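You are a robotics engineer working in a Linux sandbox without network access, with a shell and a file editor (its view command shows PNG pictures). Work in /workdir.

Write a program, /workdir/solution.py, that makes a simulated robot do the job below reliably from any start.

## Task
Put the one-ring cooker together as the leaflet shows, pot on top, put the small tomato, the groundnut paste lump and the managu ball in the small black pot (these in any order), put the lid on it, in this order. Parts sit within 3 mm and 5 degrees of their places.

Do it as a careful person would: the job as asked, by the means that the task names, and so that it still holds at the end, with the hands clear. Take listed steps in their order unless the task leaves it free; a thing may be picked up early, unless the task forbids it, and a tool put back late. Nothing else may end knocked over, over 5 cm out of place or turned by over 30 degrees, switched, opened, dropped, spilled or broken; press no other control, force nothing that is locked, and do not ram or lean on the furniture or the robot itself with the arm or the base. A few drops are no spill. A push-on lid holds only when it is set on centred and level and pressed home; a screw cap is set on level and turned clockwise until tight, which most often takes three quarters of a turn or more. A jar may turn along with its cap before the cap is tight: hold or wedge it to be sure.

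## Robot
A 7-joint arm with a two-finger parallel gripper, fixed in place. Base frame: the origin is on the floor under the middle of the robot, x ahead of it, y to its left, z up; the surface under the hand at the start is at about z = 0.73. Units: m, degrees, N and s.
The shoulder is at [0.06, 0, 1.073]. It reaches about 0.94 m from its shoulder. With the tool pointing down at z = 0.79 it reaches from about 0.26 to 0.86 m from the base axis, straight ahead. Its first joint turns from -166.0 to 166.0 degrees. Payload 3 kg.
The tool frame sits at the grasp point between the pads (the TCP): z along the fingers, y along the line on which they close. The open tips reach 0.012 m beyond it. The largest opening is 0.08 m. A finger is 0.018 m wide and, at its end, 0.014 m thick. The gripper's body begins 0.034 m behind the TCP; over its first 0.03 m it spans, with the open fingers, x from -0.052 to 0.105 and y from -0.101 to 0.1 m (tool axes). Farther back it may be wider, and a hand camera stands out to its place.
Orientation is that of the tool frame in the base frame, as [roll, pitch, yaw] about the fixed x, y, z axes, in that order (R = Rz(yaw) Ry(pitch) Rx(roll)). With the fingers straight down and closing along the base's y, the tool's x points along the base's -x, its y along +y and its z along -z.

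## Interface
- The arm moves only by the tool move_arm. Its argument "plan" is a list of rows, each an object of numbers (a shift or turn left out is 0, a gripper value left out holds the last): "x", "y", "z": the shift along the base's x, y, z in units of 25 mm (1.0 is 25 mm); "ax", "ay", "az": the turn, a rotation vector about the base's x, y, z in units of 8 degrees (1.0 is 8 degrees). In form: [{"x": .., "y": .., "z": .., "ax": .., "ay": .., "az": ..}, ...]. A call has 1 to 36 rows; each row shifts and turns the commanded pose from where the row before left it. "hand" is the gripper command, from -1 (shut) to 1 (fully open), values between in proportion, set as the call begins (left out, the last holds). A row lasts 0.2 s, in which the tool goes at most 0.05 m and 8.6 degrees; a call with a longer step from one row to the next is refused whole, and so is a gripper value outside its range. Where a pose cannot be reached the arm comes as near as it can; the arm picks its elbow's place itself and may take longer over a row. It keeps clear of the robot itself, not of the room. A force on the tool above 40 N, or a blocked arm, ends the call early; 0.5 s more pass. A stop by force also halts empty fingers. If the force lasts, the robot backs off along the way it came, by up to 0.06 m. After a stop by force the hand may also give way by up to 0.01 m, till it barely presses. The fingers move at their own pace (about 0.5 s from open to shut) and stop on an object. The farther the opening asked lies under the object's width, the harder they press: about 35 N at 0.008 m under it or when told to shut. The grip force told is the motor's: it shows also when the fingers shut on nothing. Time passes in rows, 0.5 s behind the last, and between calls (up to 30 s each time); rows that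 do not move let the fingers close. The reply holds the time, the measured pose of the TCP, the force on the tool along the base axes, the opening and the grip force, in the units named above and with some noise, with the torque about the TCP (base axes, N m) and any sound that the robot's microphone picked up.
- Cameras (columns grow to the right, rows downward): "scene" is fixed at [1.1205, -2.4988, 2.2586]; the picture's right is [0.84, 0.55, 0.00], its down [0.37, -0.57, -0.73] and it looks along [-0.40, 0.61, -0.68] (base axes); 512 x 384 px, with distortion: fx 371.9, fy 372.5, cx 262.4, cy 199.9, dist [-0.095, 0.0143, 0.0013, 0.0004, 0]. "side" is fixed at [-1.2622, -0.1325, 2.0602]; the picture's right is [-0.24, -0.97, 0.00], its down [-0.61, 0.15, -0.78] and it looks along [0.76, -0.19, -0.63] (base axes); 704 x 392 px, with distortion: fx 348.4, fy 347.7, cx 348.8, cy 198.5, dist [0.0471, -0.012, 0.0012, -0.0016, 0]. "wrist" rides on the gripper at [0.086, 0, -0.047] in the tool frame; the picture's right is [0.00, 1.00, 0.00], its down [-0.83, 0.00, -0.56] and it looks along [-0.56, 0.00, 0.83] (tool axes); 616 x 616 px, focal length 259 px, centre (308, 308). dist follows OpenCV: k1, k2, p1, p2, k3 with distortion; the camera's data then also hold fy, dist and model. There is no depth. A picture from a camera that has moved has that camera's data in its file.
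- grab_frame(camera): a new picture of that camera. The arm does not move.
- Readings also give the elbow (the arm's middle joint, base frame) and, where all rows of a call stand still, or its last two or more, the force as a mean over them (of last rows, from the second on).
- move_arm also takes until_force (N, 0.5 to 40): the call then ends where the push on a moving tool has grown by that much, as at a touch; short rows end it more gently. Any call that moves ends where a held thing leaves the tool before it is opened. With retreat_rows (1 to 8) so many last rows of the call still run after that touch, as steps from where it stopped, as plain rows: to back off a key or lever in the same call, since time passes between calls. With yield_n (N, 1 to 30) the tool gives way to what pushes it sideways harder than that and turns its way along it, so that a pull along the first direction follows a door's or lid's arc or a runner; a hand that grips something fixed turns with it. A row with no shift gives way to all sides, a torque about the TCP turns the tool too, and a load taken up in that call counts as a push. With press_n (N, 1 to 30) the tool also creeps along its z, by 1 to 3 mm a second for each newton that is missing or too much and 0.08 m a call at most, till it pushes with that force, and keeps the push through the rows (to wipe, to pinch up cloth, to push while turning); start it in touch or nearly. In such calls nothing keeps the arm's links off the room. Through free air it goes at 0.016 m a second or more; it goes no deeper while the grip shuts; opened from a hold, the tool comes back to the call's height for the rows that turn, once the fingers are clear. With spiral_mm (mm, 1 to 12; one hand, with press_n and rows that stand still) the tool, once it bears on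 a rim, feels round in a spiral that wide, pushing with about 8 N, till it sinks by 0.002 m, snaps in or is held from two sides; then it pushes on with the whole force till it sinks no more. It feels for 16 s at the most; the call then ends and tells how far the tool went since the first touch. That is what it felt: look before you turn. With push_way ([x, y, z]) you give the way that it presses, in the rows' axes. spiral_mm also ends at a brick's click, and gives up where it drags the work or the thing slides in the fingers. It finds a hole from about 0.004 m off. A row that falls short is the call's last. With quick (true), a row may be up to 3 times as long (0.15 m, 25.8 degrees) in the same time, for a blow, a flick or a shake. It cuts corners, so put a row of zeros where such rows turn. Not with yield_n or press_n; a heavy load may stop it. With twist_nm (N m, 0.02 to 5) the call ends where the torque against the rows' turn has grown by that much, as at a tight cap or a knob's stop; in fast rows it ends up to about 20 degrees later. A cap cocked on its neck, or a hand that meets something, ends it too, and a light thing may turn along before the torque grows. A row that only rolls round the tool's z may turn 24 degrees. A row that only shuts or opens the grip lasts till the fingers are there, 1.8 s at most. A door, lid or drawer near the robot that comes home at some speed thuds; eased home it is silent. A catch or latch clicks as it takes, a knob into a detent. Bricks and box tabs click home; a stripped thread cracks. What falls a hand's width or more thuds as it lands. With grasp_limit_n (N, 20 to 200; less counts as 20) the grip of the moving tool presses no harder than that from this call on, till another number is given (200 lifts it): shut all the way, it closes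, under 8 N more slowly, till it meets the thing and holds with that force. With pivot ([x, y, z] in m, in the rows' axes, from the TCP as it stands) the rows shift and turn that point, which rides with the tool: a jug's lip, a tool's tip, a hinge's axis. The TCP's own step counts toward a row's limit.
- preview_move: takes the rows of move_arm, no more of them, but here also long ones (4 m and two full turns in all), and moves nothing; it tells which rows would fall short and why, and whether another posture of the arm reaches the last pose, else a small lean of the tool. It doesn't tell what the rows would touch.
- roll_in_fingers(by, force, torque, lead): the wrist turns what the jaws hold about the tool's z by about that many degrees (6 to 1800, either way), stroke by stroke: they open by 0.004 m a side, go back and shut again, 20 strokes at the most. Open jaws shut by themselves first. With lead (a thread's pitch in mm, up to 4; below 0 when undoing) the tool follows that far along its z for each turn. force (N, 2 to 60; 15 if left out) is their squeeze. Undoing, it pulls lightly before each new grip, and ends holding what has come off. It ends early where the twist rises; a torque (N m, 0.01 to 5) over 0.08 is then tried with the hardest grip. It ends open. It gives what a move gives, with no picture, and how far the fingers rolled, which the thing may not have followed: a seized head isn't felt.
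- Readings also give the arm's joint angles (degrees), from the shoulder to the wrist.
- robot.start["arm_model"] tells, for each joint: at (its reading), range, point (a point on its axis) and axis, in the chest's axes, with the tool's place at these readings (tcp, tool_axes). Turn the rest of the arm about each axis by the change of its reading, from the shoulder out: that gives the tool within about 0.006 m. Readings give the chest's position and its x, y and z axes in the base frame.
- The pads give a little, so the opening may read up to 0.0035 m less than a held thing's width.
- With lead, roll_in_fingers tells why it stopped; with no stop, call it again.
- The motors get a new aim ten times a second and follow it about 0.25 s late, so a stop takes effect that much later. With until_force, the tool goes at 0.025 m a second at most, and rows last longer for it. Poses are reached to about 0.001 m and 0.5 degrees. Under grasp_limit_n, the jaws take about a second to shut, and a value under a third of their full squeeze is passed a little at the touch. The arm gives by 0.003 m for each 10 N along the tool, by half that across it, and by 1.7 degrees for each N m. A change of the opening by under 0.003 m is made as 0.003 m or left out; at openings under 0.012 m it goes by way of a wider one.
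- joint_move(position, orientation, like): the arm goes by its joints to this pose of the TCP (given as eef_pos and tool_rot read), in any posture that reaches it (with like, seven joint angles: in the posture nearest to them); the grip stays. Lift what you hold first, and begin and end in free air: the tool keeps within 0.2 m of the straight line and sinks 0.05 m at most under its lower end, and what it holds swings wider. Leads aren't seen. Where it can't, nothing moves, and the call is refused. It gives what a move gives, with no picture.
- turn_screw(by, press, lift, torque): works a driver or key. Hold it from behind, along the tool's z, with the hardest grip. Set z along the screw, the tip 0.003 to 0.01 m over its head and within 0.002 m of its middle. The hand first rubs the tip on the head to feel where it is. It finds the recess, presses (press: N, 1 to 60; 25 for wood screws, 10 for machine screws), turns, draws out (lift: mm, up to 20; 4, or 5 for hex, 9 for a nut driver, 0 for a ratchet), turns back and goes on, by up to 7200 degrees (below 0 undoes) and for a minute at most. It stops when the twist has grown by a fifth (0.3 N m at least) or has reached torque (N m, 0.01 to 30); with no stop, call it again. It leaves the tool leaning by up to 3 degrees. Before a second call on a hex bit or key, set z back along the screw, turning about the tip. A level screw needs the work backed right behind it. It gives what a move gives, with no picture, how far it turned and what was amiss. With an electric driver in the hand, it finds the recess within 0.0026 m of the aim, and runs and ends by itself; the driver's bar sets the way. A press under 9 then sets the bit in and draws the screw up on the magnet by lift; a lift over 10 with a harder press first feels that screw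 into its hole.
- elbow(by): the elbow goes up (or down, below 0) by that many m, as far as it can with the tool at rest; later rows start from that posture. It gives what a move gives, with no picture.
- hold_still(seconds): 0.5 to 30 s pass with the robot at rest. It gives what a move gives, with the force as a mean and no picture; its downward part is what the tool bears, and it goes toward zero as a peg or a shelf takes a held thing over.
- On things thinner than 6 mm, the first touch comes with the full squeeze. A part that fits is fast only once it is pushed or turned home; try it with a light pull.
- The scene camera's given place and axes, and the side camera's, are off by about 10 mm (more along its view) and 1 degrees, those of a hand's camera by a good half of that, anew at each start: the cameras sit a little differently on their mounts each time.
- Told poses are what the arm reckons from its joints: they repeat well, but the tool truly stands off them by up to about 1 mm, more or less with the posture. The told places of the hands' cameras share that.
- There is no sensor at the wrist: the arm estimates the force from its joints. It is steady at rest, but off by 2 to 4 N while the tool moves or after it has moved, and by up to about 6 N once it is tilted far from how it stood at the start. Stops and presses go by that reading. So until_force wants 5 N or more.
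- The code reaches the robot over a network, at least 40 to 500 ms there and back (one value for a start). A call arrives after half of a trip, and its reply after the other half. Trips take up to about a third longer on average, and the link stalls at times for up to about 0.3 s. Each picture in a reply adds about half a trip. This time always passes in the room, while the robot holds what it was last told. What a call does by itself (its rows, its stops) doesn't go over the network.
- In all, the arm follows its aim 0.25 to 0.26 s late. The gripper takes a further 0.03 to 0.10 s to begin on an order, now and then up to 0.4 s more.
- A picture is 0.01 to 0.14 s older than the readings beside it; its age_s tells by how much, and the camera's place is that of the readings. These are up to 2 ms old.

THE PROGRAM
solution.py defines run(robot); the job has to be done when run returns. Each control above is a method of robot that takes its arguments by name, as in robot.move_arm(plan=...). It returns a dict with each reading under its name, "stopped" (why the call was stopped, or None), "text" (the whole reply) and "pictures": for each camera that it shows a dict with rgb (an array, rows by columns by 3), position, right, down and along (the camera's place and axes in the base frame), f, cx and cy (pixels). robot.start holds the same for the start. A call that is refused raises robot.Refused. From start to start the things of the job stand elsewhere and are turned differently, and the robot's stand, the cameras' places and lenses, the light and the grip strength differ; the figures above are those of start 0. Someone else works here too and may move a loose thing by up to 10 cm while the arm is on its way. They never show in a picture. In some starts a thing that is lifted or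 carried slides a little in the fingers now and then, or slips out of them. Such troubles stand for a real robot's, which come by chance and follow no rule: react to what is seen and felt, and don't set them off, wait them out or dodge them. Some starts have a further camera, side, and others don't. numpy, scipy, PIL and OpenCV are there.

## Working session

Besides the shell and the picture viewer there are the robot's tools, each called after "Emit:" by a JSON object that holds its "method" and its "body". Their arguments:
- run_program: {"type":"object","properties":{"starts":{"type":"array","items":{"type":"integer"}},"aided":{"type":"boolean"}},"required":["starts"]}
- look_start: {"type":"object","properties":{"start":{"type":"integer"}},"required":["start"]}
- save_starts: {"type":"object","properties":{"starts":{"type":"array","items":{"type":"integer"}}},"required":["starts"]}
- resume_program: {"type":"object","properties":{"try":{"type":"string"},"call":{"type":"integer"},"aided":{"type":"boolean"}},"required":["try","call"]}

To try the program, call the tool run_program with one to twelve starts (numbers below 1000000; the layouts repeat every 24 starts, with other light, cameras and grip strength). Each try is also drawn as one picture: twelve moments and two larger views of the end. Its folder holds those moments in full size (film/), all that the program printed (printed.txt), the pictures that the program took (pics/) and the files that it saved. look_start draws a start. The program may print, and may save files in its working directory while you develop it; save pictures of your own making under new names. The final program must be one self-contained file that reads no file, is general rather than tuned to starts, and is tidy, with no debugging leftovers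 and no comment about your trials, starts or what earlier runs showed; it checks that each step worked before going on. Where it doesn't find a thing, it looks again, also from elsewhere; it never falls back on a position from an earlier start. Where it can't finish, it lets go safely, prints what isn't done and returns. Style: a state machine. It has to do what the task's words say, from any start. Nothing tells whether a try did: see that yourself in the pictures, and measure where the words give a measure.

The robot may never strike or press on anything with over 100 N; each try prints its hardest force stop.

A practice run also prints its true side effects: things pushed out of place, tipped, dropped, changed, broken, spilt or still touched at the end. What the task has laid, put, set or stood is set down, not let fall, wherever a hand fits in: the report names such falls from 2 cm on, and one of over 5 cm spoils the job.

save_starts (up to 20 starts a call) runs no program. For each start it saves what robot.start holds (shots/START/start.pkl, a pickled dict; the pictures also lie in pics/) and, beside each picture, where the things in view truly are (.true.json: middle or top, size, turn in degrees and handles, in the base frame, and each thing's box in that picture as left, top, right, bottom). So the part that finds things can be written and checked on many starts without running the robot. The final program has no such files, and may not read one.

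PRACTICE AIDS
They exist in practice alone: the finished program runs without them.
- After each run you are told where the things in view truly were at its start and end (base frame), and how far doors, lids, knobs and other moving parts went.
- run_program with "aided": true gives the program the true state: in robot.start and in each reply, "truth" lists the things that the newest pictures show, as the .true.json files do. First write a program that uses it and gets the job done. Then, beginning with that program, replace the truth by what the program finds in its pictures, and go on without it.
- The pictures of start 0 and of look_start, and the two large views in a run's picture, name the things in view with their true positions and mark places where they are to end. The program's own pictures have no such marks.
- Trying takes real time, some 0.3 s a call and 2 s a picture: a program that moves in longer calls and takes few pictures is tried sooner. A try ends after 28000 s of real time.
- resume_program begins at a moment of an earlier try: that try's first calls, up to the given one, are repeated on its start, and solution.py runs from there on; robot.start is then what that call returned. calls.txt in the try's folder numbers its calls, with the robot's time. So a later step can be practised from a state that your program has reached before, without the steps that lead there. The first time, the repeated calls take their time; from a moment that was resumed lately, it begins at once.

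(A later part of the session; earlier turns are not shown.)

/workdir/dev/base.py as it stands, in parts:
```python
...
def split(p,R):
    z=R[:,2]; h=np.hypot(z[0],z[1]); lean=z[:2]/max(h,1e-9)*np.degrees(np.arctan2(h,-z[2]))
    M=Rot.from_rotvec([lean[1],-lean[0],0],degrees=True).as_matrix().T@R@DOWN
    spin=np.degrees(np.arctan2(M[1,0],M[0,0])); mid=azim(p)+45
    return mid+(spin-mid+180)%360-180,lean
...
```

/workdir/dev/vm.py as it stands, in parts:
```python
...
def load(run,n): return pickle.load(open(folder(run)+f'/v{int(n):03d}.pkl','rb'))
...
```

```bash
cd /workdir; cat src/c_vision.py; cat dev/harness.py dev/lib.py dev/lg.sh dev/build.py
```

```text
# ------------------------------------------------------------------ pictures

def fingers(opening):
    """The two fingers as point clouds in the tool frame."""
    y = opening / 2
    one = np.vstack([box((-0.009, 0.009), (y, y + 0.012), (-0.01, 0.011)),
                     box((-0.011, 0.011), (y + 0.004, y + 0.026), (-0.04, -0.034))])
    return [one, one * [1, -1, 1]]


def camera_pose(picture):
    u, _, v = np.linalg.svd(np.array([picture[k] for k in ('right', 'down', 'along')]).T)
    return Pose(np.array(picture['position'], float), u @ v)


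class Lens:
    """What all pictures share: the camera's true pose in its told frame, and the table's colour."""

    def __init__(self):
        self.mount = Pose(np.zeros(3))
        self.calibrated = False
        self.table = None


class View:
    """One picture of the wrist camera."""

    def __init__(self, picture, tool, opening, lens):
        self.told = camera_pose(picture)
        self.tool, self.opening, self.lens, self.f = tool, opening, lens, picture['f']
        self.centre = np.array([picture['cx'], picture['cy']]) - 0.5
        self.rgb = np.asarray(picture['rgb'], np.float32)
        self.mask_hand()

    @property
    def camera(self):
        return self.told @ self.lens.mount

    def project(self, points):
        q = self.camera.inverse()(points)
        return np.where(q[..., 2:] > 0.01, q[..., :2] / np.maximum(q[..., 2:], 0.01) * self.f + self.centre, -1e4)

    def mask_hand(self):
        hand = np.zeros(self.rgb.shape[:2], np.uint8)
        for part in (*fingers(self.opening), box((-0.03, 0.022), (-0.1, 0.1), (-0.036, -0.035))):
            cv2.fillConvexPoly(hand, cv2.convexHull(np.int32(self.project(self.tool(part)))), 1)
        size = 11 if self.lens.calibrated else 55
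        self.clear = 1 - np.float32(cv2.dilate(hand, np.ones((size, size), np.uint8)))

    @cached_property
    def colour(self):
        r, g, b = cv2.split(np.log(cv2.GaussianBlur(self.rgb, (0, 0), 0.7) + 4))
        return np.dstack([g - r, b - g, g])

    @cached_property
    def paints(self):
        """For every pixel, how likely each paint is."""
        colour = self.colour - np.float32(self.lens.table)
        odds = {paint: (1 + np.square((colour - np.float32(mean)) / np.float32(spread)).sum(2) / 8) ** -5
                for paint, (mean, spread) in PAINTS.items()}
        total = sum(odds.values()) + 0.004
        return {paint: value / total for paint, value in odds.items()}


def sample(image, pixels, method=cv2.INTER_LINEAR):
    """The image at a grid of pixels; 0 outside it."""
    return cv2.remap(image, np.float32(pixels), None, method)


def hidden(eye, points, pose, faces, margin=0.0015):
    """Which points a convex solid covers as seen from the eye."""
    into = pose.inverse()
    start = into(eye)
    outside = faces[:, :3] @ start + faces[:, 3] - margin
    rate = (into(points) - start) @ faces[:, :3].T
    when = -outside / np.where(abs(rate) < 1e-9, 1e-9, rate)
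    return np.where(rate < 0, when, 0).max(1) < np.where(rate >= 0, when, 1).min(1).clip(max=1)


def through_mouth(eye, points, pot):
    """Which points inside the pot show through its mouth."""
    start, ends = pot.inverse()(eye), pot.inverse()(points)
    crossing = start + (ends - start) * (POT_HEIGHT - start[2]) / (ends[:, 2:] - start[2])
    return np.hypot(*crossing[:, :2].T) < POT_MOUTH - 0.003


def in_pot(pose, pot):
    return gap(pose.p, pot.p) < 0.065 and pot.p[2] - 0.01 < pose.p[2] < pot.p[2] + 0.045


def outline(view, cloud, swell):
    """Points along a convex cloud's outline, with their pixels and outward normals."""
    corners = view.project(cloud)
    if corners.min() <= -1e4:
        return np.zeros((0, 3)), np.zeros((0, 2)), np.zeros((0, 2))
    first = cv2.convexHull(np.float32(corners), returnPoints=False)[:, 0]
    second = np.roll(first, -1)
    sides = corners[second] - corners[first]
    lengths = np.linalg.norm(sides, axis=1)
    ends = np.cumsum(lengths)
    walk = np.arange(1, ends[-1], np.clip(0.002 * view.f / np.linalg.norm(cloud - view.camera.p, axis=1).min(), 2.5, 6))
    k = np.searchsorted(ends, walk)
    share = ((ends[k] - walk) / lengths[k])[:, None]
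    points = cloud[first[k]] * share + cloud[second[k]] * (1 - share)
    outward = np.cross(cloud[second[k]] - cloud[first[k]], points - view.camera.p)
    points += swell * outward / np.linalg.norm(outward, axis=1, keepdims=True)
    return points, view.project(points), sides[k, ::-1] * [1, -1] / lengths[k, None]


def find_edges(view, pixels, normals, contrast, span):
    """How far along each normal, within `span` pixels, the edge lies (nan where there is none)."""
    steps = np.arange(-np.ceil(span) - 2.5, np.ceil(span) + 2.6, 0.5)
    across = pixels[:, None] + steps[None, :, None] * normals[:, None]
    sideways = normals[:, None, ::-1] * [1, -1]
    colours = np.mean([sample(view.rgb, across + k * sideways, cv2.INTER_CUBIC) for k in (-1, 0, 1)], axis=0)
    profile = colours @ np.float32(contrast / np.linalg.norm(contrast))
    drop = (profile[:, :-8] + profile[:, 2:-6] - profile[:, 6:-2] - profile[:, 8:]) / 2
    before, slope, after = (profile[:, k:k - 8] - profile[:, k + 2:k - 6] for k in (2, 3, 4))
    peaks, steps = (slope >= before) & (slope >= after) & (slope > 2) & (drop > 6), steps[4:-4]
    best = (peaks * np.sqrt(abs(slope)) / (1 + (steps / span) ** 2)).argmax(1)
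    a, b, c = (values[np.arange(len(best)), best] for values in (before, slope, after))
    return np.where(peaks.any(1), steps[best] + 0.25 * (a - c) / np.minimum(a - 2 * b + c, -1e-6), np.nan)


def trace(view, kind, poses, reach):
    """Pairs the visible outline of a thing with edges in the picture, up to `reach` away.

    Returns the outline's points, pixel normals, edge offsets and the pixels per metre there.
    """
    pose, eye, found = poses[kind], view.camera.p, [np.zeros((0, 7))]
    for edge, apart in zip(kind.edges, kind.apart):
        points, pixels, normals = outline(view, pose(edge.cloud), edge.swell)
        if not len(points):
            continue
        seen = (sample(view.clear, pixels[None])[0] > 0.99) & (abs(pixels - view.centre) < view.centre - 6).all(1)
        seen &= pose.inverse()(points)[:, 2] < edge.below
        for other, there in poses.items():
            rays = points - eye
            miss = np.linalg.norm(np.cross(rays, there.p - eye), axis=1) / np.linalg.norm(rays, axis=1)
            for k, faces in enumerate(other.faces):
                near = seen & (miss < np.hypot(other.radius, other.height) + 0.002)
                if near.any() and (other is not kind or apart[k]):
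                    inside = other is POT and kind in FOODS and in_pot(pose, there)
                    seen[near] = through_mouth(eye, points[near], there) if inside else ~hidden(eye, points[near], there, faces)
        if seen.sum() > 3:
            points, pixels, normals = points[seen], pixels[seen], normals[seen]
            scale = view.f / ((points - eye) @ view.camera.R[:, 2])
            span = np.clip(max(reach, 3 * kind.roughness) * np.median(scale), 1.5, 30)
            offsets = find_edges(view, pixels, normals, edge.contrast, span)
            found.append(np.c_[points, normals, offsets, scale])
    found = np.vstack(found)
    return found[:, :3], found[:, 3:5], found[:, 5], found[:, 6]


NO_TURN = (1e-3, 1e-3, 1e-3)


@dataclass
class Leeway:
    """How far a pose may be off, along and about the axes of `about` (the thing's own if left out)."""
    shifts: tuple = (0.01, 0.01, 1e-5)
    turns: tuple = NO_TURN
    about: Pose = None

    @property
    def stiffness(self):
        return np.array([*self.shifts, *np.radians(self.turns)]) ** -2.0


def resting(kind):
    return Leeway(turns=(1e-3, 1e-3, 5 if kind.period else 1e-3))


def askew(kind):
    return Leeway((0.01, 0.01, 0.01), (10, 10, 5 if kind.period else 1e-3))


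def agreement(views, kind, poses):
    """The share of a thing's visible outline that lies on an edge, and how many points were tried."""
    traces = [trace(view, kind, poses, 0.001) for view in views]
    hits = np.concatenate([abs(offsets) < 2 * np.hypot(0.4, kind.roughness * scale) for _, _, offsets, scale in traces])
    return hits.sum() / max(len(hits), 25), len(hits)


def paint_share(views, kind, pose):
    """How much of the thing's main paint shows where it is taken to be."""
    paint, height, region = kind.marks[0]
    patch = Sheet((0, 0), kind.radius, 0.002).xy.reshape(-1, 2)
    patch = patch[region(*patch.T)]
    points, amount, shown = pose(np.c_[patch, np.full(len(patch), height)]), 0, 1e-6
    for view in views:
        pixels = view.project(points)[None]
        amount += (sample(view.paints[paint], pixels) * sample(view.clear, pixels)).sum()
        shown += sample(view.clear, pixels).sum()
    return amount / shown


def fit(views, poses, free, reach, calibrate=False):
    """The poses after the things in `free` (kind: leeway) are moved until their outlines lie on the edges.

    `reach` is how far off they may be. With `calibrate`, the camera's mount is fitted as well.
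    """
    poses, lens = dict(poses), views[0].lens
    frames = {kind: leeway.about or poses[kind] for kind, leeway in free.items()}
    mount = Leeway((0.01,) * 3, (1,) * 3) if calibrate else Leeway((1e-7,) * 3)
    stiffness = np.concatenate([leeway.stiffness for leeway in (*free.values(), mount)])
    total = np.zeros(len(stiffness))
    for span in (reach, reach, reach / 2, max(reach / 4, 0.001), 0.001, 0.001):
        table = []
        for (n, kind), view in product(enumerate(free), views):
            points, normals, offsets, scale = trace(view, kind, poses, span)
            q = view.camera.inverse()(points)
            slope = np.c_[normals, -(normals * q[:, :2]).sum(1) / q[:, 2]] * scale[:, None]
            pull = slope @ view.camera.R.T @ frames[kind].R
            rows = np.zeros((len(points), len(total)))
            rows[:, 6 * n:6 * n + 6] = np.c_[pull, np.cross(frames[kind].inverse()(points), pull)]
            rows[:, -6:] = -np.c_[slope, np.cross(q, slope)]
            table.append(np.c_[rows, offsets, np.hypot(0.4, kind.roughness * scale), span * scale / 4])
        table = np.vstack(table)
        table = table[np.isfinite(table[:, -3])]
        rows, (offsets, noise, spread) = table[:, :-3], table[:, -3:].T
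        step = np.zeros(len(total))
        for soften in (3, 2, 1, 1, 1):
            misfit = (offsets - rows @ step) / np.maximum(noise, soften * spread)
            weighted = rows.T * 0.2 / (noise * (1 + misfit ** 2)) ** 2
            step = np.linalg.solve(weighted @ rows + np.diag(stiffness), weighted @ offsets - stiffness * total)
        total += step
        changes = [Pose(change[:3], turn(np.degrees(change[3:]))) for change in step.reshape(-1, 6)]
        for kind, change in zip(free, changes):
            poses[kind] = frames[kind] @ change @ frames[kind].inverse() @ poses[kind]
            frames[kind] = frames[kind] @ change
        if calibrate:
            lens.mount = lens.mount @ changes[-1]
    return poses


def best_fit(views, poses, kind, guesses):
    """Fits a thing from each guess (pose, leeway, reach, doubt): the share of its outline and the pose of the best."""
    found = []
    for pose, leeway, reach, doubt in guesses:
        fitted = fit(views, poses | {kind: pose}, {kind: leeway}, reach)
        if reach > 0.006:
            fitted = fit(views, fitted, {kind: leeway}, 0.003)
        share = agreement(views, kind, fitted)[0]
        found.append((share - doubt, share, fitted[kind]))
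    return max(found, key=lambda option: option[0])[1:]


def by_its_teeth(view, crown):
    """The crown's pose, turned about its axis so that its x lies in a gap between two teeth."""
    angles = np.linspace(0, 2 * np.pi, 480, endpoint=False)
    pixels = view.project(crown(ring(0.0283, CROWN.height, len(angles))))[None]
    light = sample(view.rgb[..., 2], pixels)[0]
    ripple = (light - np.roll(light, 10)) * sample(view.clear, pixels)[0]
    teeth = np.degrees(np.angle(ripple @ np.exp(24j * angles))) / 24
    return crown @ level(np.zeros(3), wrap(teeth + 7.5, 15))


class Sheet:
    """A square grid over the table."""

    def __init__(self, centre, half, cell):
        self.cell, self.size = cell, 2 * int(half / cell) + 1
        self.corner = np.array(centre[:2]) - self.size // 2 * cell
        self.xy = self.corner + cell * np.indices((self.size, self.size)).transpose(1, 2, 0)

    def index(self, points):
        return np.clip(np.rint((points[..., :2] - self.corner) / self.cell).astype(int), 0, self.size - 1)

    def pixels(self, view, z):
        return view.project(np.dstack([self.xy, np.full(self.xy.shape[:2], z)]))

    def painted(self, views, paints, z):
        """How likely one of the paints is at the height z of each cell, and whether the cell was seen."""
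        amount = weight = 0
        for view in views:
            pixels = self.pixels(view, z)
            rise = view.camera.p[2] - z
            steepness = rise / np.hypot(np.linalg.norm(self.xy - view.camera.p[:2], axis=2), rise)
            trust = sample(view.clear, pixels) * steepness ** 4 * (steepness > 0.4)
            amount = amount + trust * sample(sum(view.paints[paint] for paint in paints), pixels)
            weight = weight + trust
        return np.float32(amount / np.maximum(weight, 1e-6)), np.float32(weight > 1e-3)


def spot(views, kind, near, within, rest, ground):
    """The places that look most like the thing resting at a height on some ground: [(likeness, pose)]."""
    cell = 0.004 if kind.period else 0.003
    sheet, patch = Sheet(near, within + kind.radius + 0.025, cell), Sheet((0, 0), kind.radius + 0.025, cell)
    layers = [sheet.painted(views, ground if paint == 'ground' else [paint], rest + z) for paint, z, _ in kind.marks]
    yaws = np.arange(0, kind.period or 1, 4)
    scores = np.ones((len(yaws), sheet.size, sheet.size))
    for score, yaw in zip(scores, yaws):
        x, y = (patch.xy @ turn(yaw * UP)[:2, :2]).transpose(2, 0, 1)
        for (amount, seen), (_, _, region) in zip(layers, kind.marks):
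            stencil = np.float32(region(x, y) / region(x, y).sum())
            hit, shown = (cv2.filter2D(a, -1, stencil, borderType=cv2.BORDER_CONSTANT) for a in (amount * seen, seen))
            score *= hit / np.maximum(shown, 0.6)
    best, found = scores.max(0) * (np.linalg.norm(sheet.xy - near[:2], axis=2) < within), []
    for _ in range(3):
        at = np.unravel_index(best.argmax(), best.shape)
        found.append((best[at], level([*sheet.xy[at], rest], yaws[scores[:, at[0], at[1]].argmax()])))
        best[np.linalg.norm(sheet.xy - sheet.xy[at], axis=2) < 0.045] = 0
    return found


def has_bore(views, kind, pose):
    """Whether a disc has a dark hole in its middle, as the mill's burrs have."""
    top, depths = pose([0, 0, kind.height]), []
    patch = Sheet(top, 0.012, 0.001)
    middle = np.linalg.norm(patch.xy - top[:2], axis=2) < 0.007
    for view in views:
        pixels, ray = patch.pixels(view, top[2]), view.camera.p - top
        if sample(view.clear, pixels).min() > 0.99 and ray[2] > 0.7 * np.linalg.norm(ray):
            light = sample(view.colour[..., 2], pixels)
            depths.append(np.median(light[~middle]) - light[middle].min())
    return bool(depths) and np.median(depths) > 0.3


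def table_colour(views):
    """The colour of the green table top, or None if the pictures show too little of it."""
    colours = np.vstack([view.colour[::4, ::4].reshape(-1, 3) for view in views])
    green = colours[(colours[:, 0] > 0.08) & (colours[:, 1] < 0.08) & (colours[:, 2] > 3.5)]
    return np.median(green, axis=0) if len(green) > 1500 else None



# ================================================================== development harness
import sys, pickle, time, traceback
_NAMES={'one-ring cooker':COOKER,'burner crown':CROWN,'little burner cap':CAP,'square pan support':SUPPORT,'small black pot':POT,'steel pot lid':LID,'small tomato':TOMATO,'groundnut paste lump':PASTE,'managu ball':MANAGU}
class _Spy:
    def __init__(s,robot):
        s.r=robot; s.start=robot.start; s.Refused=robot.Refused; s.n=0; s.rec=[]; s.truth={}; s.keep(robot.start,'start',{})
    def keep(s,r,name,kw):
        d={k:v for k,v in r.items() if k not in('pictures','arm_model')}
        d['pictures']={c:{k:v for k,v in p.items() if k!='rgb'} for c,p in (r.get('pictures') or {}).items()}
        s.rec.append((name,d))
        s.fresh=set()
        for t in (r.get('truth') or []) if d['pictures'] else []:
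            if t['name'] in _NAMES and 'centre' in t: s.truth[_NAMES[t['name']]]=t; s.fresh.add(_NAMES[t['name']])
    def __getattr__(s,name):
        def call(**kw):
            r=getattr(s.r,name)(**kw); s.n+=1; s.keep(r,name,kw)
            if name=='grab_frame': print(f'  #{s.n} PIC')
            else:
                t=Pose(np.array(r['eef_pos']),Rotation.from_euler('xyz',r['tool_rot'],degrees=True).as_matrix()); c=course(t)
                print(f"  #{s.n} {r['time_s']}s n{len(kw.get('plan',[]))}",{k:round(v,3) for k,v in kw.items() if k!='plan' and np.isscalar(v)} or '',r['eef_pos'],f"s{c[3]-c[0]:.0f} p{c[4]:.1f} r{c[5]:.1f} w{r['opening']} g{r['finger_force']} F{r['force']}",('STOP '+r['stopped'][:70]) if r['stopped'] else '', r.get('sound') or r.get('sounds') or '')
            return r
        return call
def _p(p): return f"{np.round(p.p,4).tolist()} y{p.yaw:.1f} t{p.tilt:.1f}"
def _err(job,k):
    t=job.arm.robot.truth.get(k)
    if t is None or k not in job.poses or k not in job.arm.robot.fresh: return ''
    p=job.poses[k]; c=p([-0.002 if k is COOKER else 0,0,k.height/2 if k is not COOKER else 0.039])
    return f"err{np.round((c-t['centre'])*1000,1).tolist()} dy{wrap(p.yaw-t['yaw'],k.period or 15):.1f} tt{t['tilt']}"
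def _ag(v,k,j): return '%.2f/%d'%agreement(v,k,j.poses)+' c%.2f'%paint_share(v,k,j.poses[k])
def _wrap(name,after):
    f=getattr(Job,name)
    def g(self,*a,**kw):
        t=time.process_time(); r=f(self,*a,**kw); after(self,a,r,time.process_time()-t); return r
    setattr(Job,name,g)
def _state(name):
    def after(j,a,r,t):
        print(f"== {name} {j.kind.name if j.kind else ''} -> {r.name} cpu{t:.1f}")
        if name=='survey':
            pickle.dump((j.lens.mount.p,j.lens.mount.R,j.lens.table,j.arm.bias,{k.name:(p.p,p.R) for k,p in j.poses.items()},np.packbits(j.clutter.filled),j.clutter.seen,j.workplace()),open('survey.pkl','wb'))
            print('bias',np.round(j.arm.bias*1000,2))
            print('mount',np.round(j.lens.mount.p*1000,2),np.round(Rotation.from_matrix(j.lens.mount.R).as_rotvec(degrees=True),2))
            j.arm.robot.fresh=set(j.arm.robot.truth)
            for k,p in j.poses.items(): print('   ',k.name,_p(p),_err(j,k))
    _wrap(name,after)
for _s in State:
    if _s is not State.END: _state(_s.name.lower())
_wrap('track',lambda j,a,r,t:print('   track',a[1].name,r,_p(j.poses[a[1]]),_ag(a[0],a[1],j),_err(j,a[1])))
_wrap('locate',lambda j,a,r,t:print('   locate',a[1].name,r,*((_p(j.poses[a[1]]),_ag(a[0],a[1],j),_err(j,a[1])) if r else ())))
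_wrap('measure',lambda j,a,r,t:[print('   measure',k.name,_p(j.poses[k]),_ag(a[0],k,j),_err(j,k)) for k in a[1]])
_wrap('still_held',lambda j,a,r,t:print('   held',r,_p(j.poses[j.kind]),'slid',np.round((j.grip.p-j.way.grip.p)*1000,1),_ag([a[0]],j.kind,j),_err(j,j.kind)))
_wrap('seated',lambda j,a,r,t:print('   seated',a[0].name,r,np.round((j.poses[a[0]].p-seat(a[0],j.poses,0).p)*1000,1),_p(j.poses[a[0]])))
_wrap('plan',lambda j,a,r,t:print('   plan',r and (np.round(course(j.poses[j.kind]@r.hand),3).tolist(),round(j.terrain(j.kind).cost(j.poses[j.kind]@r.hand,r.opening),2)),f'cpu{t:.1f}'))
def run(robot):
    out=sys.stdout; sys.stdout=open('log.txt','w',buffering=1); spy=_Spy(robot); job=Job(spy)
    try: job.run()
    except Exception: traceback.print_exc(file=sys.stdout); print('CRASH',file=out)
    pickle.dump(spy.rec,open('rec.pkl','wb')); sys.stdout=out
    print('done',len(job.done),'calls',spy.n,{f'{s.name}:{k.name if k else ""}':n for (s,k),n in job.visits.items() if n>1 and s in VISITS or s in(State.SEARCH,State.RECOVER)})
import sys,glob,json,types,time
sys.path.insert(0,'/workdir/dev')
from vm import *
def source(): return ''.join(open(f).read() for f in sorted(glob.glob('/workdir/src/?_*.py')))
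open('/workdir/dev/sol.py','w').write(source())
from sol import *
NAMES={'one-ring cooker':COOKER,'burner crown':CROWN,'little burner cap':CAP,'square pan support':SUPPORT,'small black pot':POT,'steel pot lid':LID,'small tomato':TOMATO,'groundnut paste lump':PASTE,'managu ball':MANAGU}
def tool_of(r): return Pose(np.array(r['eef_pos']),Rotation.from_euler('xyz',r['tool_rot'],degrees=True).as_matrix())
def view_of(d,mount): 
    v=View(d,tool_of(d['reading']),d['reading']['opening'],mount); v.tag=d.get('tag'); return v
def true_poses(T):
    o={}
    for t in (T.values() if isinstance(T,dict) else T):
        k=NAMES.get(t['name'])
        if k and 'centre' in t:
            p=np.array([*t['centre'][:2],t['foot_top_z'][0]]); yaw=t['yaw']
            if k is COOKER: yaw+=90; p+=0.002*unit(yaw)
            o[k]=level(p,yaw)
    return o
STARTS=[48,49,51,53,57,58,61,62,65,66,67,71]
def survey(s,mount=None):
    mount=mount or Lens()
    return [view_of(d,mount) for d in load_all(f'10:{s}')],true_poses(json.load(open(folder(f'10:{s}')+'/truth.json'))),mount
def show(ims,cols,out='/workdir/v/a.png'): tile([np.uint8(np.clip(i,0,255))[:,:,::-1] for i in ims],out,cols)

def draw(v,poses,reach=0.001,zoom=1,kinds=None):
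    im=cv2.resize(255*(v.rgb/255)**0.8,None,fx=zoom,fy=zoom,interpolation=cv2.INTER_CUBIC)
    e=cv2.Canny(np.uint8(cv2.resize(v.clear,None,fx=zoom,fy=zoom)*255),50,100)>0; im[e]=(255,255,0)
    for k in kinds or poses:
        P,n,o,sc=trace(v,k,poses,reach); px=(v.project(P)+0.5)*zoom
        for p,oo,s in zip(px,o,sc):
            x,y=int(p[0]),int(p[1]); im[y:y+2,x:x+2]=(0,255,0) if abs(oo)<2*np.hypot(0.4,k.roughness*s) else (255,0,255)
    return im
def mstr(m): return f"{np.round(m.p*1000,2)} {np.round(Rotation.from_matrix(m.R).as_rotvec(degrees=True),3)}"
KINDS={k.name:k for k in NAMES.values()}
def calibrated(s):
    V,T,L=survey(s); m,P=pickle.load(open('/workdir/dev/cal10.pkl','rb'))[s]
    L.mount=m; L.calibrated=True
    for v in V: v.mask_hand()
    return V,{KINDS[k]:p for k,p in P.items()},T,L
COL={'table':(0,120,0),'steel':(120,160,255),'black':(40,40,40),'brown':(140,70,0),'white':(255,255,255),'red':(255,0,0),'leaf':(0,255,0),'tan':(255,200,0)}
def classes(v):
    im=sum(v.paints[k][...,None]*np.array(c) for k,c in COL.items()); return im+(1-sum(v.paints.values()))[...,None]*np.array([160,0,160])

class Run:
    """Replay of a saved try."""
    def __init__(s,name):
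        s.dir=folder(name); s.rec=pickle.load(open(s.dir+'/rec.pkl','rb'))
        mp,mR,table,s.bias,P,s.bits,s.seen,s.centre=pickle.load(open(s.dir+'/survey.pkl','rb'))
        s.lens=Lens(); s.lens.mount=Pose(mp,mR); s.lens.table=table; s.lens.calibrated=True
        s.poses={KINDS[k]:Pose(*v) for k,v in P.items()}
        d=s.rec[0][1]; s.mount=Pose(CAMERA,tool_of(d).R.T@camera_pose(d['pictures']['wrist']).R)
        s.pics=[i for i,(n,d) in enumerate(s.rec) if n=='grab_frame']
    def reading(s,n): return next(d for _,d in s.rec[n::-1] if 'eef_pos' in d)
    def view(s,n):
        p=dict(s.rec[n][1]['pictures']['wrist']); p['rgb']=cv2.imread(sorted(glob.glob(s.dir+'/pics/*_wrist.png'))[1+s.pics.index(n)])[:,:,::-1]
        return View(p,camera_pose(p)@s.mount.inverse(),s.reading(n)['opening'],s.lens)
    def truth(s,n): return {NAMES[t['name']]:t for t in s.rec[n][1].get('truth') or [] if t['name'] in NAMES and 'centre' in t}
    def true(s,n):
        o={}
        for k,t in s.truth(n).items():
            o[k]=level(np.array(t['centre'])-[0,0,k.height/2],t['yaw'])
        o.update({k:p for k,p in true_poses(s.rec[n][1]['truth']).items() if k is COOKER})
        return o
    def job(s):
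        class Fake: Refused=RuntimeError; start=s.rec[0][1]
        j=Job(Fake()); j.lens=s.lens; j.poses=dict(s.poses); j.clutter=Clutter(s.centre)
        j.clutter.filled=np.unpackbits(s.bits)[:j.clutter.filled.size].reshape(j.clutter.filled.shape)>0; j.clutter.seen=s.seen
        return j
def crop(v,poses,k,zoom=3,half=100,reach=0.001,kinds=None,plain=False):
    im=draw(v,poses,reach,zoom,kinds or [k]) if not plain else cv2.resize(255*(v.rgb/255)**0.8,None,fx=zoom,fy=zoom,interpolation=cv2.INTER_CUBIC)
    c=np.clip(v.project(poses[k]([0,0,k.height/2])),half,616-half).astype(int)
    return im[(c[1]-half)*zoom:(c[1]+half)*zoom,(c[0]-half)*zoom:(c[0]+half)*zoom]
#!/bin/bash
# lg.sh run:start from-pattern to-pattern [all]
d=$(printf "/workdir/runs/%03d_start%s" ${1%%:*} ${1##*:})
sed -n "/$2/,/$3/p" $d/log.txt | grep -v PIC | sed -e "s/STOP stopped in /STOP /; s/the force on the tool changed by as much as was.*/touch/; s/np.float64//; s/{'until_force': \(.\)}/uf\1/; s/{'hand': \([-0-9.]*\)}/h\1/" | if [ -n "$4" ]; then cat; else grep -v '^  #.*\]  $'; fi | cut -c1-165
import sys,glob
src=''.join(open(f).read() for f in sorted(glob.glob('/workdir/src/?_*.py')))
open('/workdir/dev/sol.py','w').write(src)
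open('/workdir/solution.py','w').write(src+('' if 'final' in sys.argv else open('/workdir/dev/harness.py').read()))
```

```bash
cd /workdir; cat runs/018_start101/log.txt | cut -c1-160 | head -40; ls runs/018_start101/pics | head; cat dev/vm.py; python3 - <<'E'
import cv2,glob,numpy as np
fs=sorted(glob.glob('/workdir/runs/018_start101/pics/*_wrist.png'))[:4]
ims=[cv2.resize(cv2.imread(f),(310,310)) for f in fs]
cv2.imwrite('/workdir/v/a.png',np.hstack(ims))
E
```

```text
  #1 1.7s n3 {'hand': 1.0} [0.3691, 0.2639, 1.12] s-40 p-0.0 r0.0 w0.08 g0.0 F[-1.0, 1.5, 1.4]  
  #2 4.0s n9  [0.4017, 0.292, 1.1199] s-0 p-0.2 r-0.2 w0.08 g0.1 F[-1.9, 1.6, 1.1]  
  #3 PIC
  #4 6.9s n11  [0.5094, -0.0009, 1.1203] s0 p0.1 r-0.0 w0.08 g0.1 F[-0.8, 1.4, 0.9]  
  #5 PIC
  #6 10.0s n12  [0.3778, -0.3183, 1.1197] s0 p0.2 r0.1 w0.08 g0.0 F[-0.6, 0.8, 1.1]  
  #7 PIC
  #8 12.7s n10  [0.1371, -0.4434, 1.1202] s-0 p0.0 r0.1 w0.08 g0.1 F[-0.7, 0.6, 0.1]  
  #9 PIC
  #10 19.0s n28  [0.3775, 0.3188, 1.1202] s-0 p0.2 r0.0 w0.08 g0.0 F[-0.6, 0.9, 0.6]  
  #11 PIC
  #12 21.6s n10  [0.1376, 0.443, 1.1201] s-0 p-0.2 r0.1 w0.08 g0.1 F[-1.4, 0.9, 0.9]  
  #13 PIC
== find_cooker  -> FIND_COOKER cpu0.3
  #14 22.9s n3 {'hand': 1.0} [0.1377, 0.4429, 1.1201] s-0 p-0.2 r0.1 w0.08 g0.1 F[-1.5, 1.0, 1.0]  
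  #15 24.9s n7  [0.2846, 0.3891, 1.1202] s0 p-0.1 r-0.0 w0.08 g0.1 F[-0.4, 0.2, 1.2]  
  #16 PIC
  #17 28.6s n15  [0.5091, -0.0003, 1.1204] s0 p0.2 r0.0 w0.08 g0.0 F[-0.7, 0.7, 1.2]  
  #18 PIC
  #19 31.6s n12  [0.3771, -0.3175, 1.1198] s0 p-0.1 r-0.3 w0.08 g0.0 F[-1.3, -0.2, 0.7]  
  #20 PIC
  #21 34.3s n10  [0.1377, -0.4431, 1.1199] s-0 p-0.0 r0.0 w0.08 g0.1 F[-0.7, 0.9, 0.3]  
  #22 PIC
  #23 40.6s n28  [0.3774, 0.3179, 1.12] s-0 p0.2 r-0.1 w0.08 g0.0 F[-0.7, 0.2, 0.5]  
  #24 PIC
  #25 43.2s n10  [0.1371, 0.4433, 1.1198] s0 p-0.1 r0.3 w0.08 g0.0 F[-0.6, 0.9, 0.7]  
  #26 PIC
== find_cooker  -> FIND_COOKER cpu0.2
  #27 44.5s n3  [0.1373, 0.4433, 1.1198] s0 p-0.1 r0.3 w0.08 g0.0 F[-0.5, 0.9, 0.7]  
  #28 47.1s n10  [0.1375, 0.4434, 1.1202] s45 p-0.3 r-0.0 w0.08 g0.1 F[-1.1, 0.4, 1.6]  
== finish  -> END cpu0.0
Not in place: burner crown, burner cap, pan support, pot, managu ball, tomato, groundnut paste, lid
000_scene.json
000_scene.png
000_side.json
000_side.png
000_wrist.json
000_wrist.png
003_wrist.json
003_wrist.png
006_wrist.json
006_wrist.png
import sys,pickle,cv2,numpy as np,glob
def folder(run):
    run=str(run)
    if ':' in run:
        a,b=run.split(':'); return f'/workdir/runs/{int(a):03d}_start{b}'
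    return glob.glob(f'/workdir/runs/{int(run):03d}_*')[0]
def load(run,n): return pickle.load(open(folder(run)+f'/v{int(n):03d}.pkl','rb'))
def load_all(run): return [pickle.load(open(f,'rb')) for f in sorted(glob.glob(folder(run)+'/v???.pkl'))]
def tile(ims,out,cols):
    ims=list(ims)
    while len(ims)%cols: ims.append(np.zeros_like(ims[0]))
    cv2.imwrite(out,np.vstack([np.hstack(ims[i:i+cols]) for i in range(0,len(ims),cols)]))
if __name__=='__main__':
    run,cols,scale=sys.argv[1],int(sys.argv[2]),float(sys.argv[3]); ims=[]
    for n in sys.argv[4:]:
        d=load(run,n); im=cv2.resize(d['rgb'][:,:,::-1],None,fx=scale,fy=scale,interpolation=cv2.INTER_AREA if scale<1 else cv2.INTER_CUBIC)
        cv2.putText(im,f"{n} {d['tag']}",(4,14),0,0.5,(0,255,255),1); ims.append(im)
    tile(ims,'/workdir/v/a.png',cols)
```

View /workdir/v/a.png

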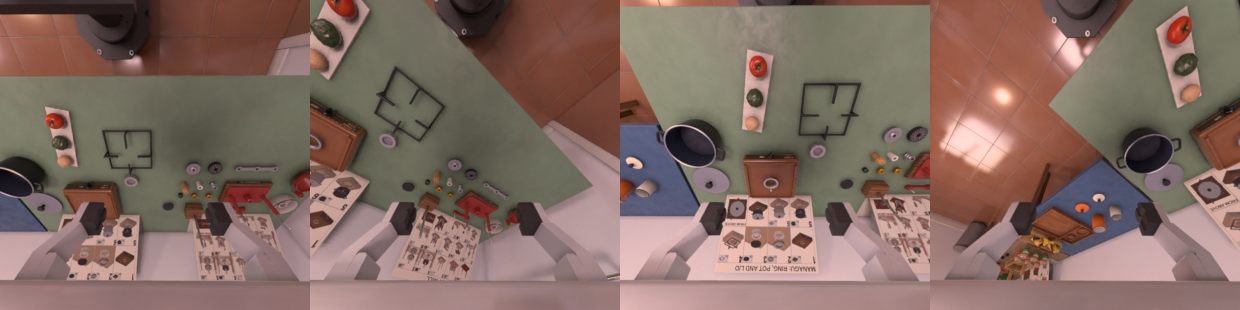

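```bash
cd /workdir; cat > dev/t_cast.py <<'E'
from lib import *
import os
fs=sorted(glob.glob('/workdir/shots/*/pics/000_wrist.png'),key=lambda f:int(f.split('/')[3]))+sorted(glob.glob('/workdir/runs/018_*/pics/000_wrist.png'))+sorted(glob.glob('/workdir/runs/010_*/pics/000_wrist.png'))
for f in fs:
    d=json.load(open(f[:-4]+'.json')); rgb=cv2.imread(f)[:,:,::-1].astype(np.float32)
    r,g,b=cv2.split(np.log(cv2.GaussianBlur(rgb,(0,0),0.7)+4)); c=np.dstack([g-r,b-g,g])
    body=np.median(c[575:605,100:516].reshape(-1,3),axis=0)
    C=c[::3,::3].reshape(-1,3); C=C[C[:,2]>3.5]
    D=C-body
    green=C[(D[:,0]>0.12)&(D[:,1]<-0.03)]
    old=C[(C[:,0]>0.08)&(C[:,1]<0.08)]
    print(f.split('/')[3][-8:],'body',np.round(body,2),'new',np.round(np.median(green,0),2),len(green),'old',np.round(np.median(old,0),2),len(old),'rel',np.round(np.median(green,0)-body,2))
E
cd dev; python3 t_cast.py 2>&1 | grep -v Warn | cut -c1-150
```

```text
  return _methods._mean(a, axis=axis, dtype=dtype,
  ret = um.true_divide(
0 body [-0.02  0.09  4.89] new [ 0.17 -0.04  4.93] 19505 old [ 0.17 -0.04  4.93] 20111 rel [ 0.19 -0.12  0.04]
1 body [-0.03  0.07  5.31] new [ 0.17 -0.04  5.04] 9447 old [ 0.17 -0.04  5.04] 9654 rel [ 0.2  -0.11 -0.27]
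2 body [0.01 0.09 5.16] new [ 0.18 -0.02  4.83] 22060 old [ 0.18 -0.02  4.84] 23441 rel [ 0.17 -0.1  -0.33]
3 body [-0.01  0.09  4.99] new [ 0.21 -0.04  4.76] 24783 old [ 0.21 -0.04  4.76] 24964 rel [ 0.21 -0.13 -0.23]
4 body [0.06 0.17 5.18] new [0.25 0.03 4.82] 21864 old [0.25 0.02 4.82] 21712 rel [ 0.18 -0.14 -0.37]
5 body [-0.02  0.08  5.2 ] new [ 0.18 -0.03  4.77] 19425 old [ 0.18 -0.03  4.77] 19663 rel [ 0.2  -0.11 -0.43]
6 body [-0.01  0.09  5.24] new [ 0.17 -0.05  4.91] 18907 old [ 0.17 -0.05  4.91] 19202 rel [ 0.18 -0.14 -0.33]
7 body [-0.07  0.1   5.21] new [ 0.11 -0.05  4.98] 18665 old [ 0.11 -0.05  4.98] 17014 rel [ 0.18 -0.15 -0.23]
8 body [-0.01  0.03  4.95] new [ 0.2  -0.09  4.92] 12240 old [ 0.2  -0.09  4.92] 12488 rel [ 0.21 -0.12 -0.03]
9 body [-0.08  0.08  5.02] new [ 0.16 -0.04  4.92] 14148 old [ 0.16 -0.04  4.92] 13949 rel [ 0.24 -0.13 -0.1 ]
10 body [0.   0.1  5.32] new [ 0.18 -0.05  4.97] 18172 old [ 0.18 -0.05  4.97] 18442 rel [ 0.18 -0.15 -0.35]
11 body [-0.06  0.09  4.85] new [ 0.17 -0.03  4.69] 21424 old [ 0.17 -0.03  4.69] 21445 rel [ 0.23 -0.13 -0.15]
12 body [-0.06  0.06  4.98] new [ 0.12 -0.08  4.83] 20732 old [ 0.12 -0.08  4.83] 19858 rel [ 0.18 -0.14 -0.16]
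13 body [-0.    0.14  4.99] new [0.21 0.   4.8 ] 11774 old [0.21 0.   4.8 ] 11774 rel [ 0.21 -0.14 -0.19]
14 body [-0.04  0.08  4.75] new [ 0.17 -0.07  4.69] 22908 old [ 0.17 -0.07  4.69] 22946 rel [ 0.22 -0.15 -0.06]
15 body [-0.01  0.14  4.79] new [0.22 0.   4.78] 21559 old [0.22 0.   4.78] 21568 rel [ 0.23 -0.14 -0.01]
16 body [0.02 0.09 4.99] new [ 0.21 -0.06  4.8 ] 22636 old [ 0.21 -0.06  4.8 ] 23097 rel [ 0.19 -0.16 -0.19]
17 body [-0.07  0.15  4.82] new [ 0.18 -0.    4.79] 16271 old [ 0.18 -0.    4.8 ] 16036 rel [ 0.25 -0.15 -0.03]
18 body [-0.05  0.03  4.57] new [ 0.18 -0.07  4.62] 19393 old [ 0.18 -0.06  4.62] 19756 rel [ 0.23 -0.1   0.06]
19 body [-0.06  0.09  4.65] new [ 0.16 -0.05  4.7 ] 22551 old [ 0.16 -0.05  4.7 ] 22488 rel [ 0.22 -0.13  0.05]
20 body [-0.    0.14  4.6 ] new [ 0.21 -0.03  4.35] 22090 old [ 0.2  -0.03  4.35] 22160 rel [ 0.21 -0.17 -0.24]
21 body [-0.02  0.11  4.96] new [ 0.19 -0.04  4.91] 14174 old [ 0.19 -0.04  4.91] 14206 rel [ 0.21 -0.15 -0.05]
22 body [-0.02  0.12  5.09] new [ 0.17 -0.03  4.83] 21254 old [ 0.16 -0.03  4.84] 21848 rel [ 0.18 -0.15 -0.26]
23 body [-0.1   0.07  4.84] new [ 0.1  -0.09  4.95] 16858 old [ 0.1  -0.09  4.91] 12532 rel [ 0.2  -0.16  0.11]
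24 body [0.   0.1  5.29] new [ 0.17 -0.06  4.99] 12476 old [ 0.17 -0.06  4.99] 12681 rel [ 0.17 -0.15 -0.29]
25 body [-0.    0.01  5.54] new [ 0.16 -0.11  5.16] 17680 old [ 0.16 -0.11  5.15] 18457 rel [ 0.17 -0.12 -0.38]
26 body [-0.01  0.11  5.24] new [ 0.18 -0.02  4.81] 22563 old [ 0.18 -0.02  4.81] 22733 rel [ 0.19 -0.13 -0.42]
27 body [-0.08  0.09  5.04] new [ 0.17 -0.04  4.96] 19375 old [ 0.17 -0.04  4.96] 19259 rel [ 0.24 -0.14 -0.07]
28 body [-0.02  0.09  4.95] new [ 0.17 -0.05  4.91] 18899 old [ 0.17 -0.05  4.92] 19380 rel [ 0.19 -0.14 -0.03]
29 body [-0.04  0.11  4.89] new [ 0.19 -0.05  4.77] 8918 old [ 0.19 -0.05  4.77] 8929 rel [ 0.23 -0.16 -0.12]
30 body [-0.08  0.    4.88] new [ 0.12 -0.12  4.75] 19777 old [ 0.13 -0.12  4.74] 17977 rel [ 0.2  -0.12 -0.13]
31 body [-0.05  0.06  4.76] new [ 0.15 -0.07  4.61] 17155 old [ 0.15 -0.07  4.61] 17027 rel [ 0.2  -0.13 -0.14]
32 body [-0.03  0.1   5.4 ] new [ 0.14 -0.07  4.84] 18750 old [ 0.14 -0.07  4.84] 19248 rel [ 0.17 -0.17 -0.56]
33 body [-0.04  0.11  4.9 ] new [ 0.18 -0.03  4.86] 20890 old [ 0.18 -0.03  4.86] 20872 rel [ 0.22 -0.14 -0.04]
34 body [-0.06  0.08  5.31] new [ 0.14 -0.06  4.93] 10614 old [ 0.14 -0.06  4.93] 10531 rel [ 0.2  -0.14 -0.38]
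35 body [0.01 0.13 4.79] new [0.28 0.01 4.86] 20512 old [0.28 0.01 4.86] 20542 rel [ 0.26 -0.12  0.07]
36 body [-0.04  0.05  5.32] new [ 0.15 -0.05  5.1 ] 15495 old [ 0.15 -0.05  5.1 ] 15697 rel [ 0.19 -0.1  -0.22]
37 body [-0.03  0.11  5.06] new [ 0.17 -0.05  4.99] 17459 old [ 0.17 -0.05  4.99] 17510 rel [ 0.2  -0.16 -0.07]
38 body [0.05 0.1  5.1 ] new [ 0.23 -0.03  4.68] 23151 old [ 0.23 -0.03  4.69] 24177 rel [ 0.18 -0.13 -0.41]
39 body [0.01 0.07 4.93] new [ 0.19 -0.08  4.77] 17859 old [ 0.19 -0.08  4.77] 18984 rel [ 0.18 -0.14 -0.16]
start100 body [-0.03  0.05  5.08] new [ 0.13 -0.14  5.04] 16239 old [ 0.13 -0.14  5.04] 17316 rel [ 0.16 -0.19 -0.05]
start101 body [-0.24  0.    4.75] new [-0.01 -0.16  4.69] 15437 old [nan nan nan] 0 rel [ 0.23 -0.16 -0.07]
start102 body [-0.05  0.09  5.13] new [ 0.11 -0.09  4.98] 16950 old [ 0.11 -0.09  4.98] 16640 rel [ 0.16 -0.18 -0.15]
start103 body [-0.02  0.09  4.72] new [ 0.19 -0.03  4.68] 23759 old [ 0.19 -0.03  4.68] 23932 rel [ 0.21 -0.12 -0.04]
start104 body [0.01 0.12 4.88] new [ 0.2  -0.03  4.83] 12498 old [ 0.2  -0.03  4.83] 12634 rel [ 0.19 -0.15 -0.04]
start105 body [-0.04  0.05  4.88] new [ 0.14 -0.08  4.74] 23977 old [ 0.14 -0.08  4.74] 24016 rel [ 0.18 -0.13 -0.14]
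start106 body [0.02 0.1  5.16] new [ 0.18 -0.06  4.86] 20963 old [ 0.18 -0.06  4.86] 22116 rel [ 0.17 -0.16 -0.3 ]
start107 body [-0.04  0.1   4.98] new [ 0.16 -0.05  4.8 ] 17870 old [ 0.16 -0.05  4.8 ] 17901 rel [ 0.2  -0.15 -0.18]
_start96 body [-0.    0.06  5.29] new [ 0.2  -0.05  4.79] 14974 old [ 0.2  -0.05  4.79] 15430 rel [ 0.21 -0.11 -0.5 ]
_start97 body [-0.04  0.09  5.17] new [ 0.15 -0.05  4.84] 16243 old [ 0.15 -0.04  4.84] 16369 rel [ 0.19 -0.14 -0.33]
_start98 body [-0.    0.09  5.02] new [ 0.2  -0.06  4.73] 17985 old [ 0.2  -0.06  4.73] 18253 rel [ 0.2  -0.15 -0.3 ]
_start99 body [-0.    0.09  5.07] new [ 0.18 -0.05  4.84] 19438 old [ 0.18 -0.05  4.83] 19822 rel [ 0.19 -0.14 -0.23]
_start48 body [0.01 0.09 5.33] new [ 0.19 -0.08  4.88] 14484 old [ 0.19 -0.08  4.88] 14832 rel [ 0.19 -0.17 -0.45]
_start49 body [-0.04  0.13  5.14] new [0.17 0.01 4.92] 15897 old [0.17 0.01 4.92] 15815 rel [ 0.21 -0.12 -0.22]
_start51 body [-0.05  0.01  5.31] new [ 0.19 -0.04  4.84] 17895 old [ 0.18 -0.04  4.86] 22752 rel [ 0.24 -0.05 -0.47]
_start53 body [0.   0.08 5.05] new [ 0.19 -0.04  4.8 ] 18392 old [ 0.19 -0.04  4.8 ] 18687 rel [ 0.19 -0.12 -0.24]
_start57 body [-0.02  0.13  5.15] new [ 0.18 -0.02  4.94] 11875 old [ 0.18 -0.02  4.94] 11878 rel [ 0.21 -0.15 -0.21]
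_start58 body [-0.09  0.04  5.26] new [ 0.12 -0.09  4.86] 13982 old [ 0.12 -0.09  4.85] 12524 rel [ 0.21 -0.13 -0.41]
_start61 body [-0.06  0.11  4.82] new [ 0.14 -0.01  4.8 ] 20731 old [ 0.14 -0.01  4.8 ] 20448 rel [ 0.21 -0.13 -0.02]
_start62 body [0.02 0.12 5.23] new [ 0.2  -0.04  4.85] 8659 old [ 0.2  -0.04  4.85] 8874 rel [ 0.18 -0.16 -0.38]
_start65 body [-0.    0.11  5.32] new [ 0.17 -0.05  4.9 ] 12872 old [ 0.17 -0.05  4.91] 14338 rel [ 0.18 -0.16 -0.42]
_start66 body [-0.02  0.11  4.83] new [ 0.18 -0.05  4.72] 12559 old [ 0.18 -0.05  4.72] 12622 rel [ 0.2  -0.16 -0.11]
_start67 body [-0.08  0.05  4.77] new [ 0.12 -0.09  4.89] 15429 old [ 0.12 -0.09  4.89] 14887 rel [ 0.2  -0.14  0.11]
_start71 body [-0.04  0.02  4.88] new [ 0.16 -0.11  4.93] 13487 old [ 0.16 -0.11  4.93] 13610 rel [ 0.19 -0.14  0.05]
```

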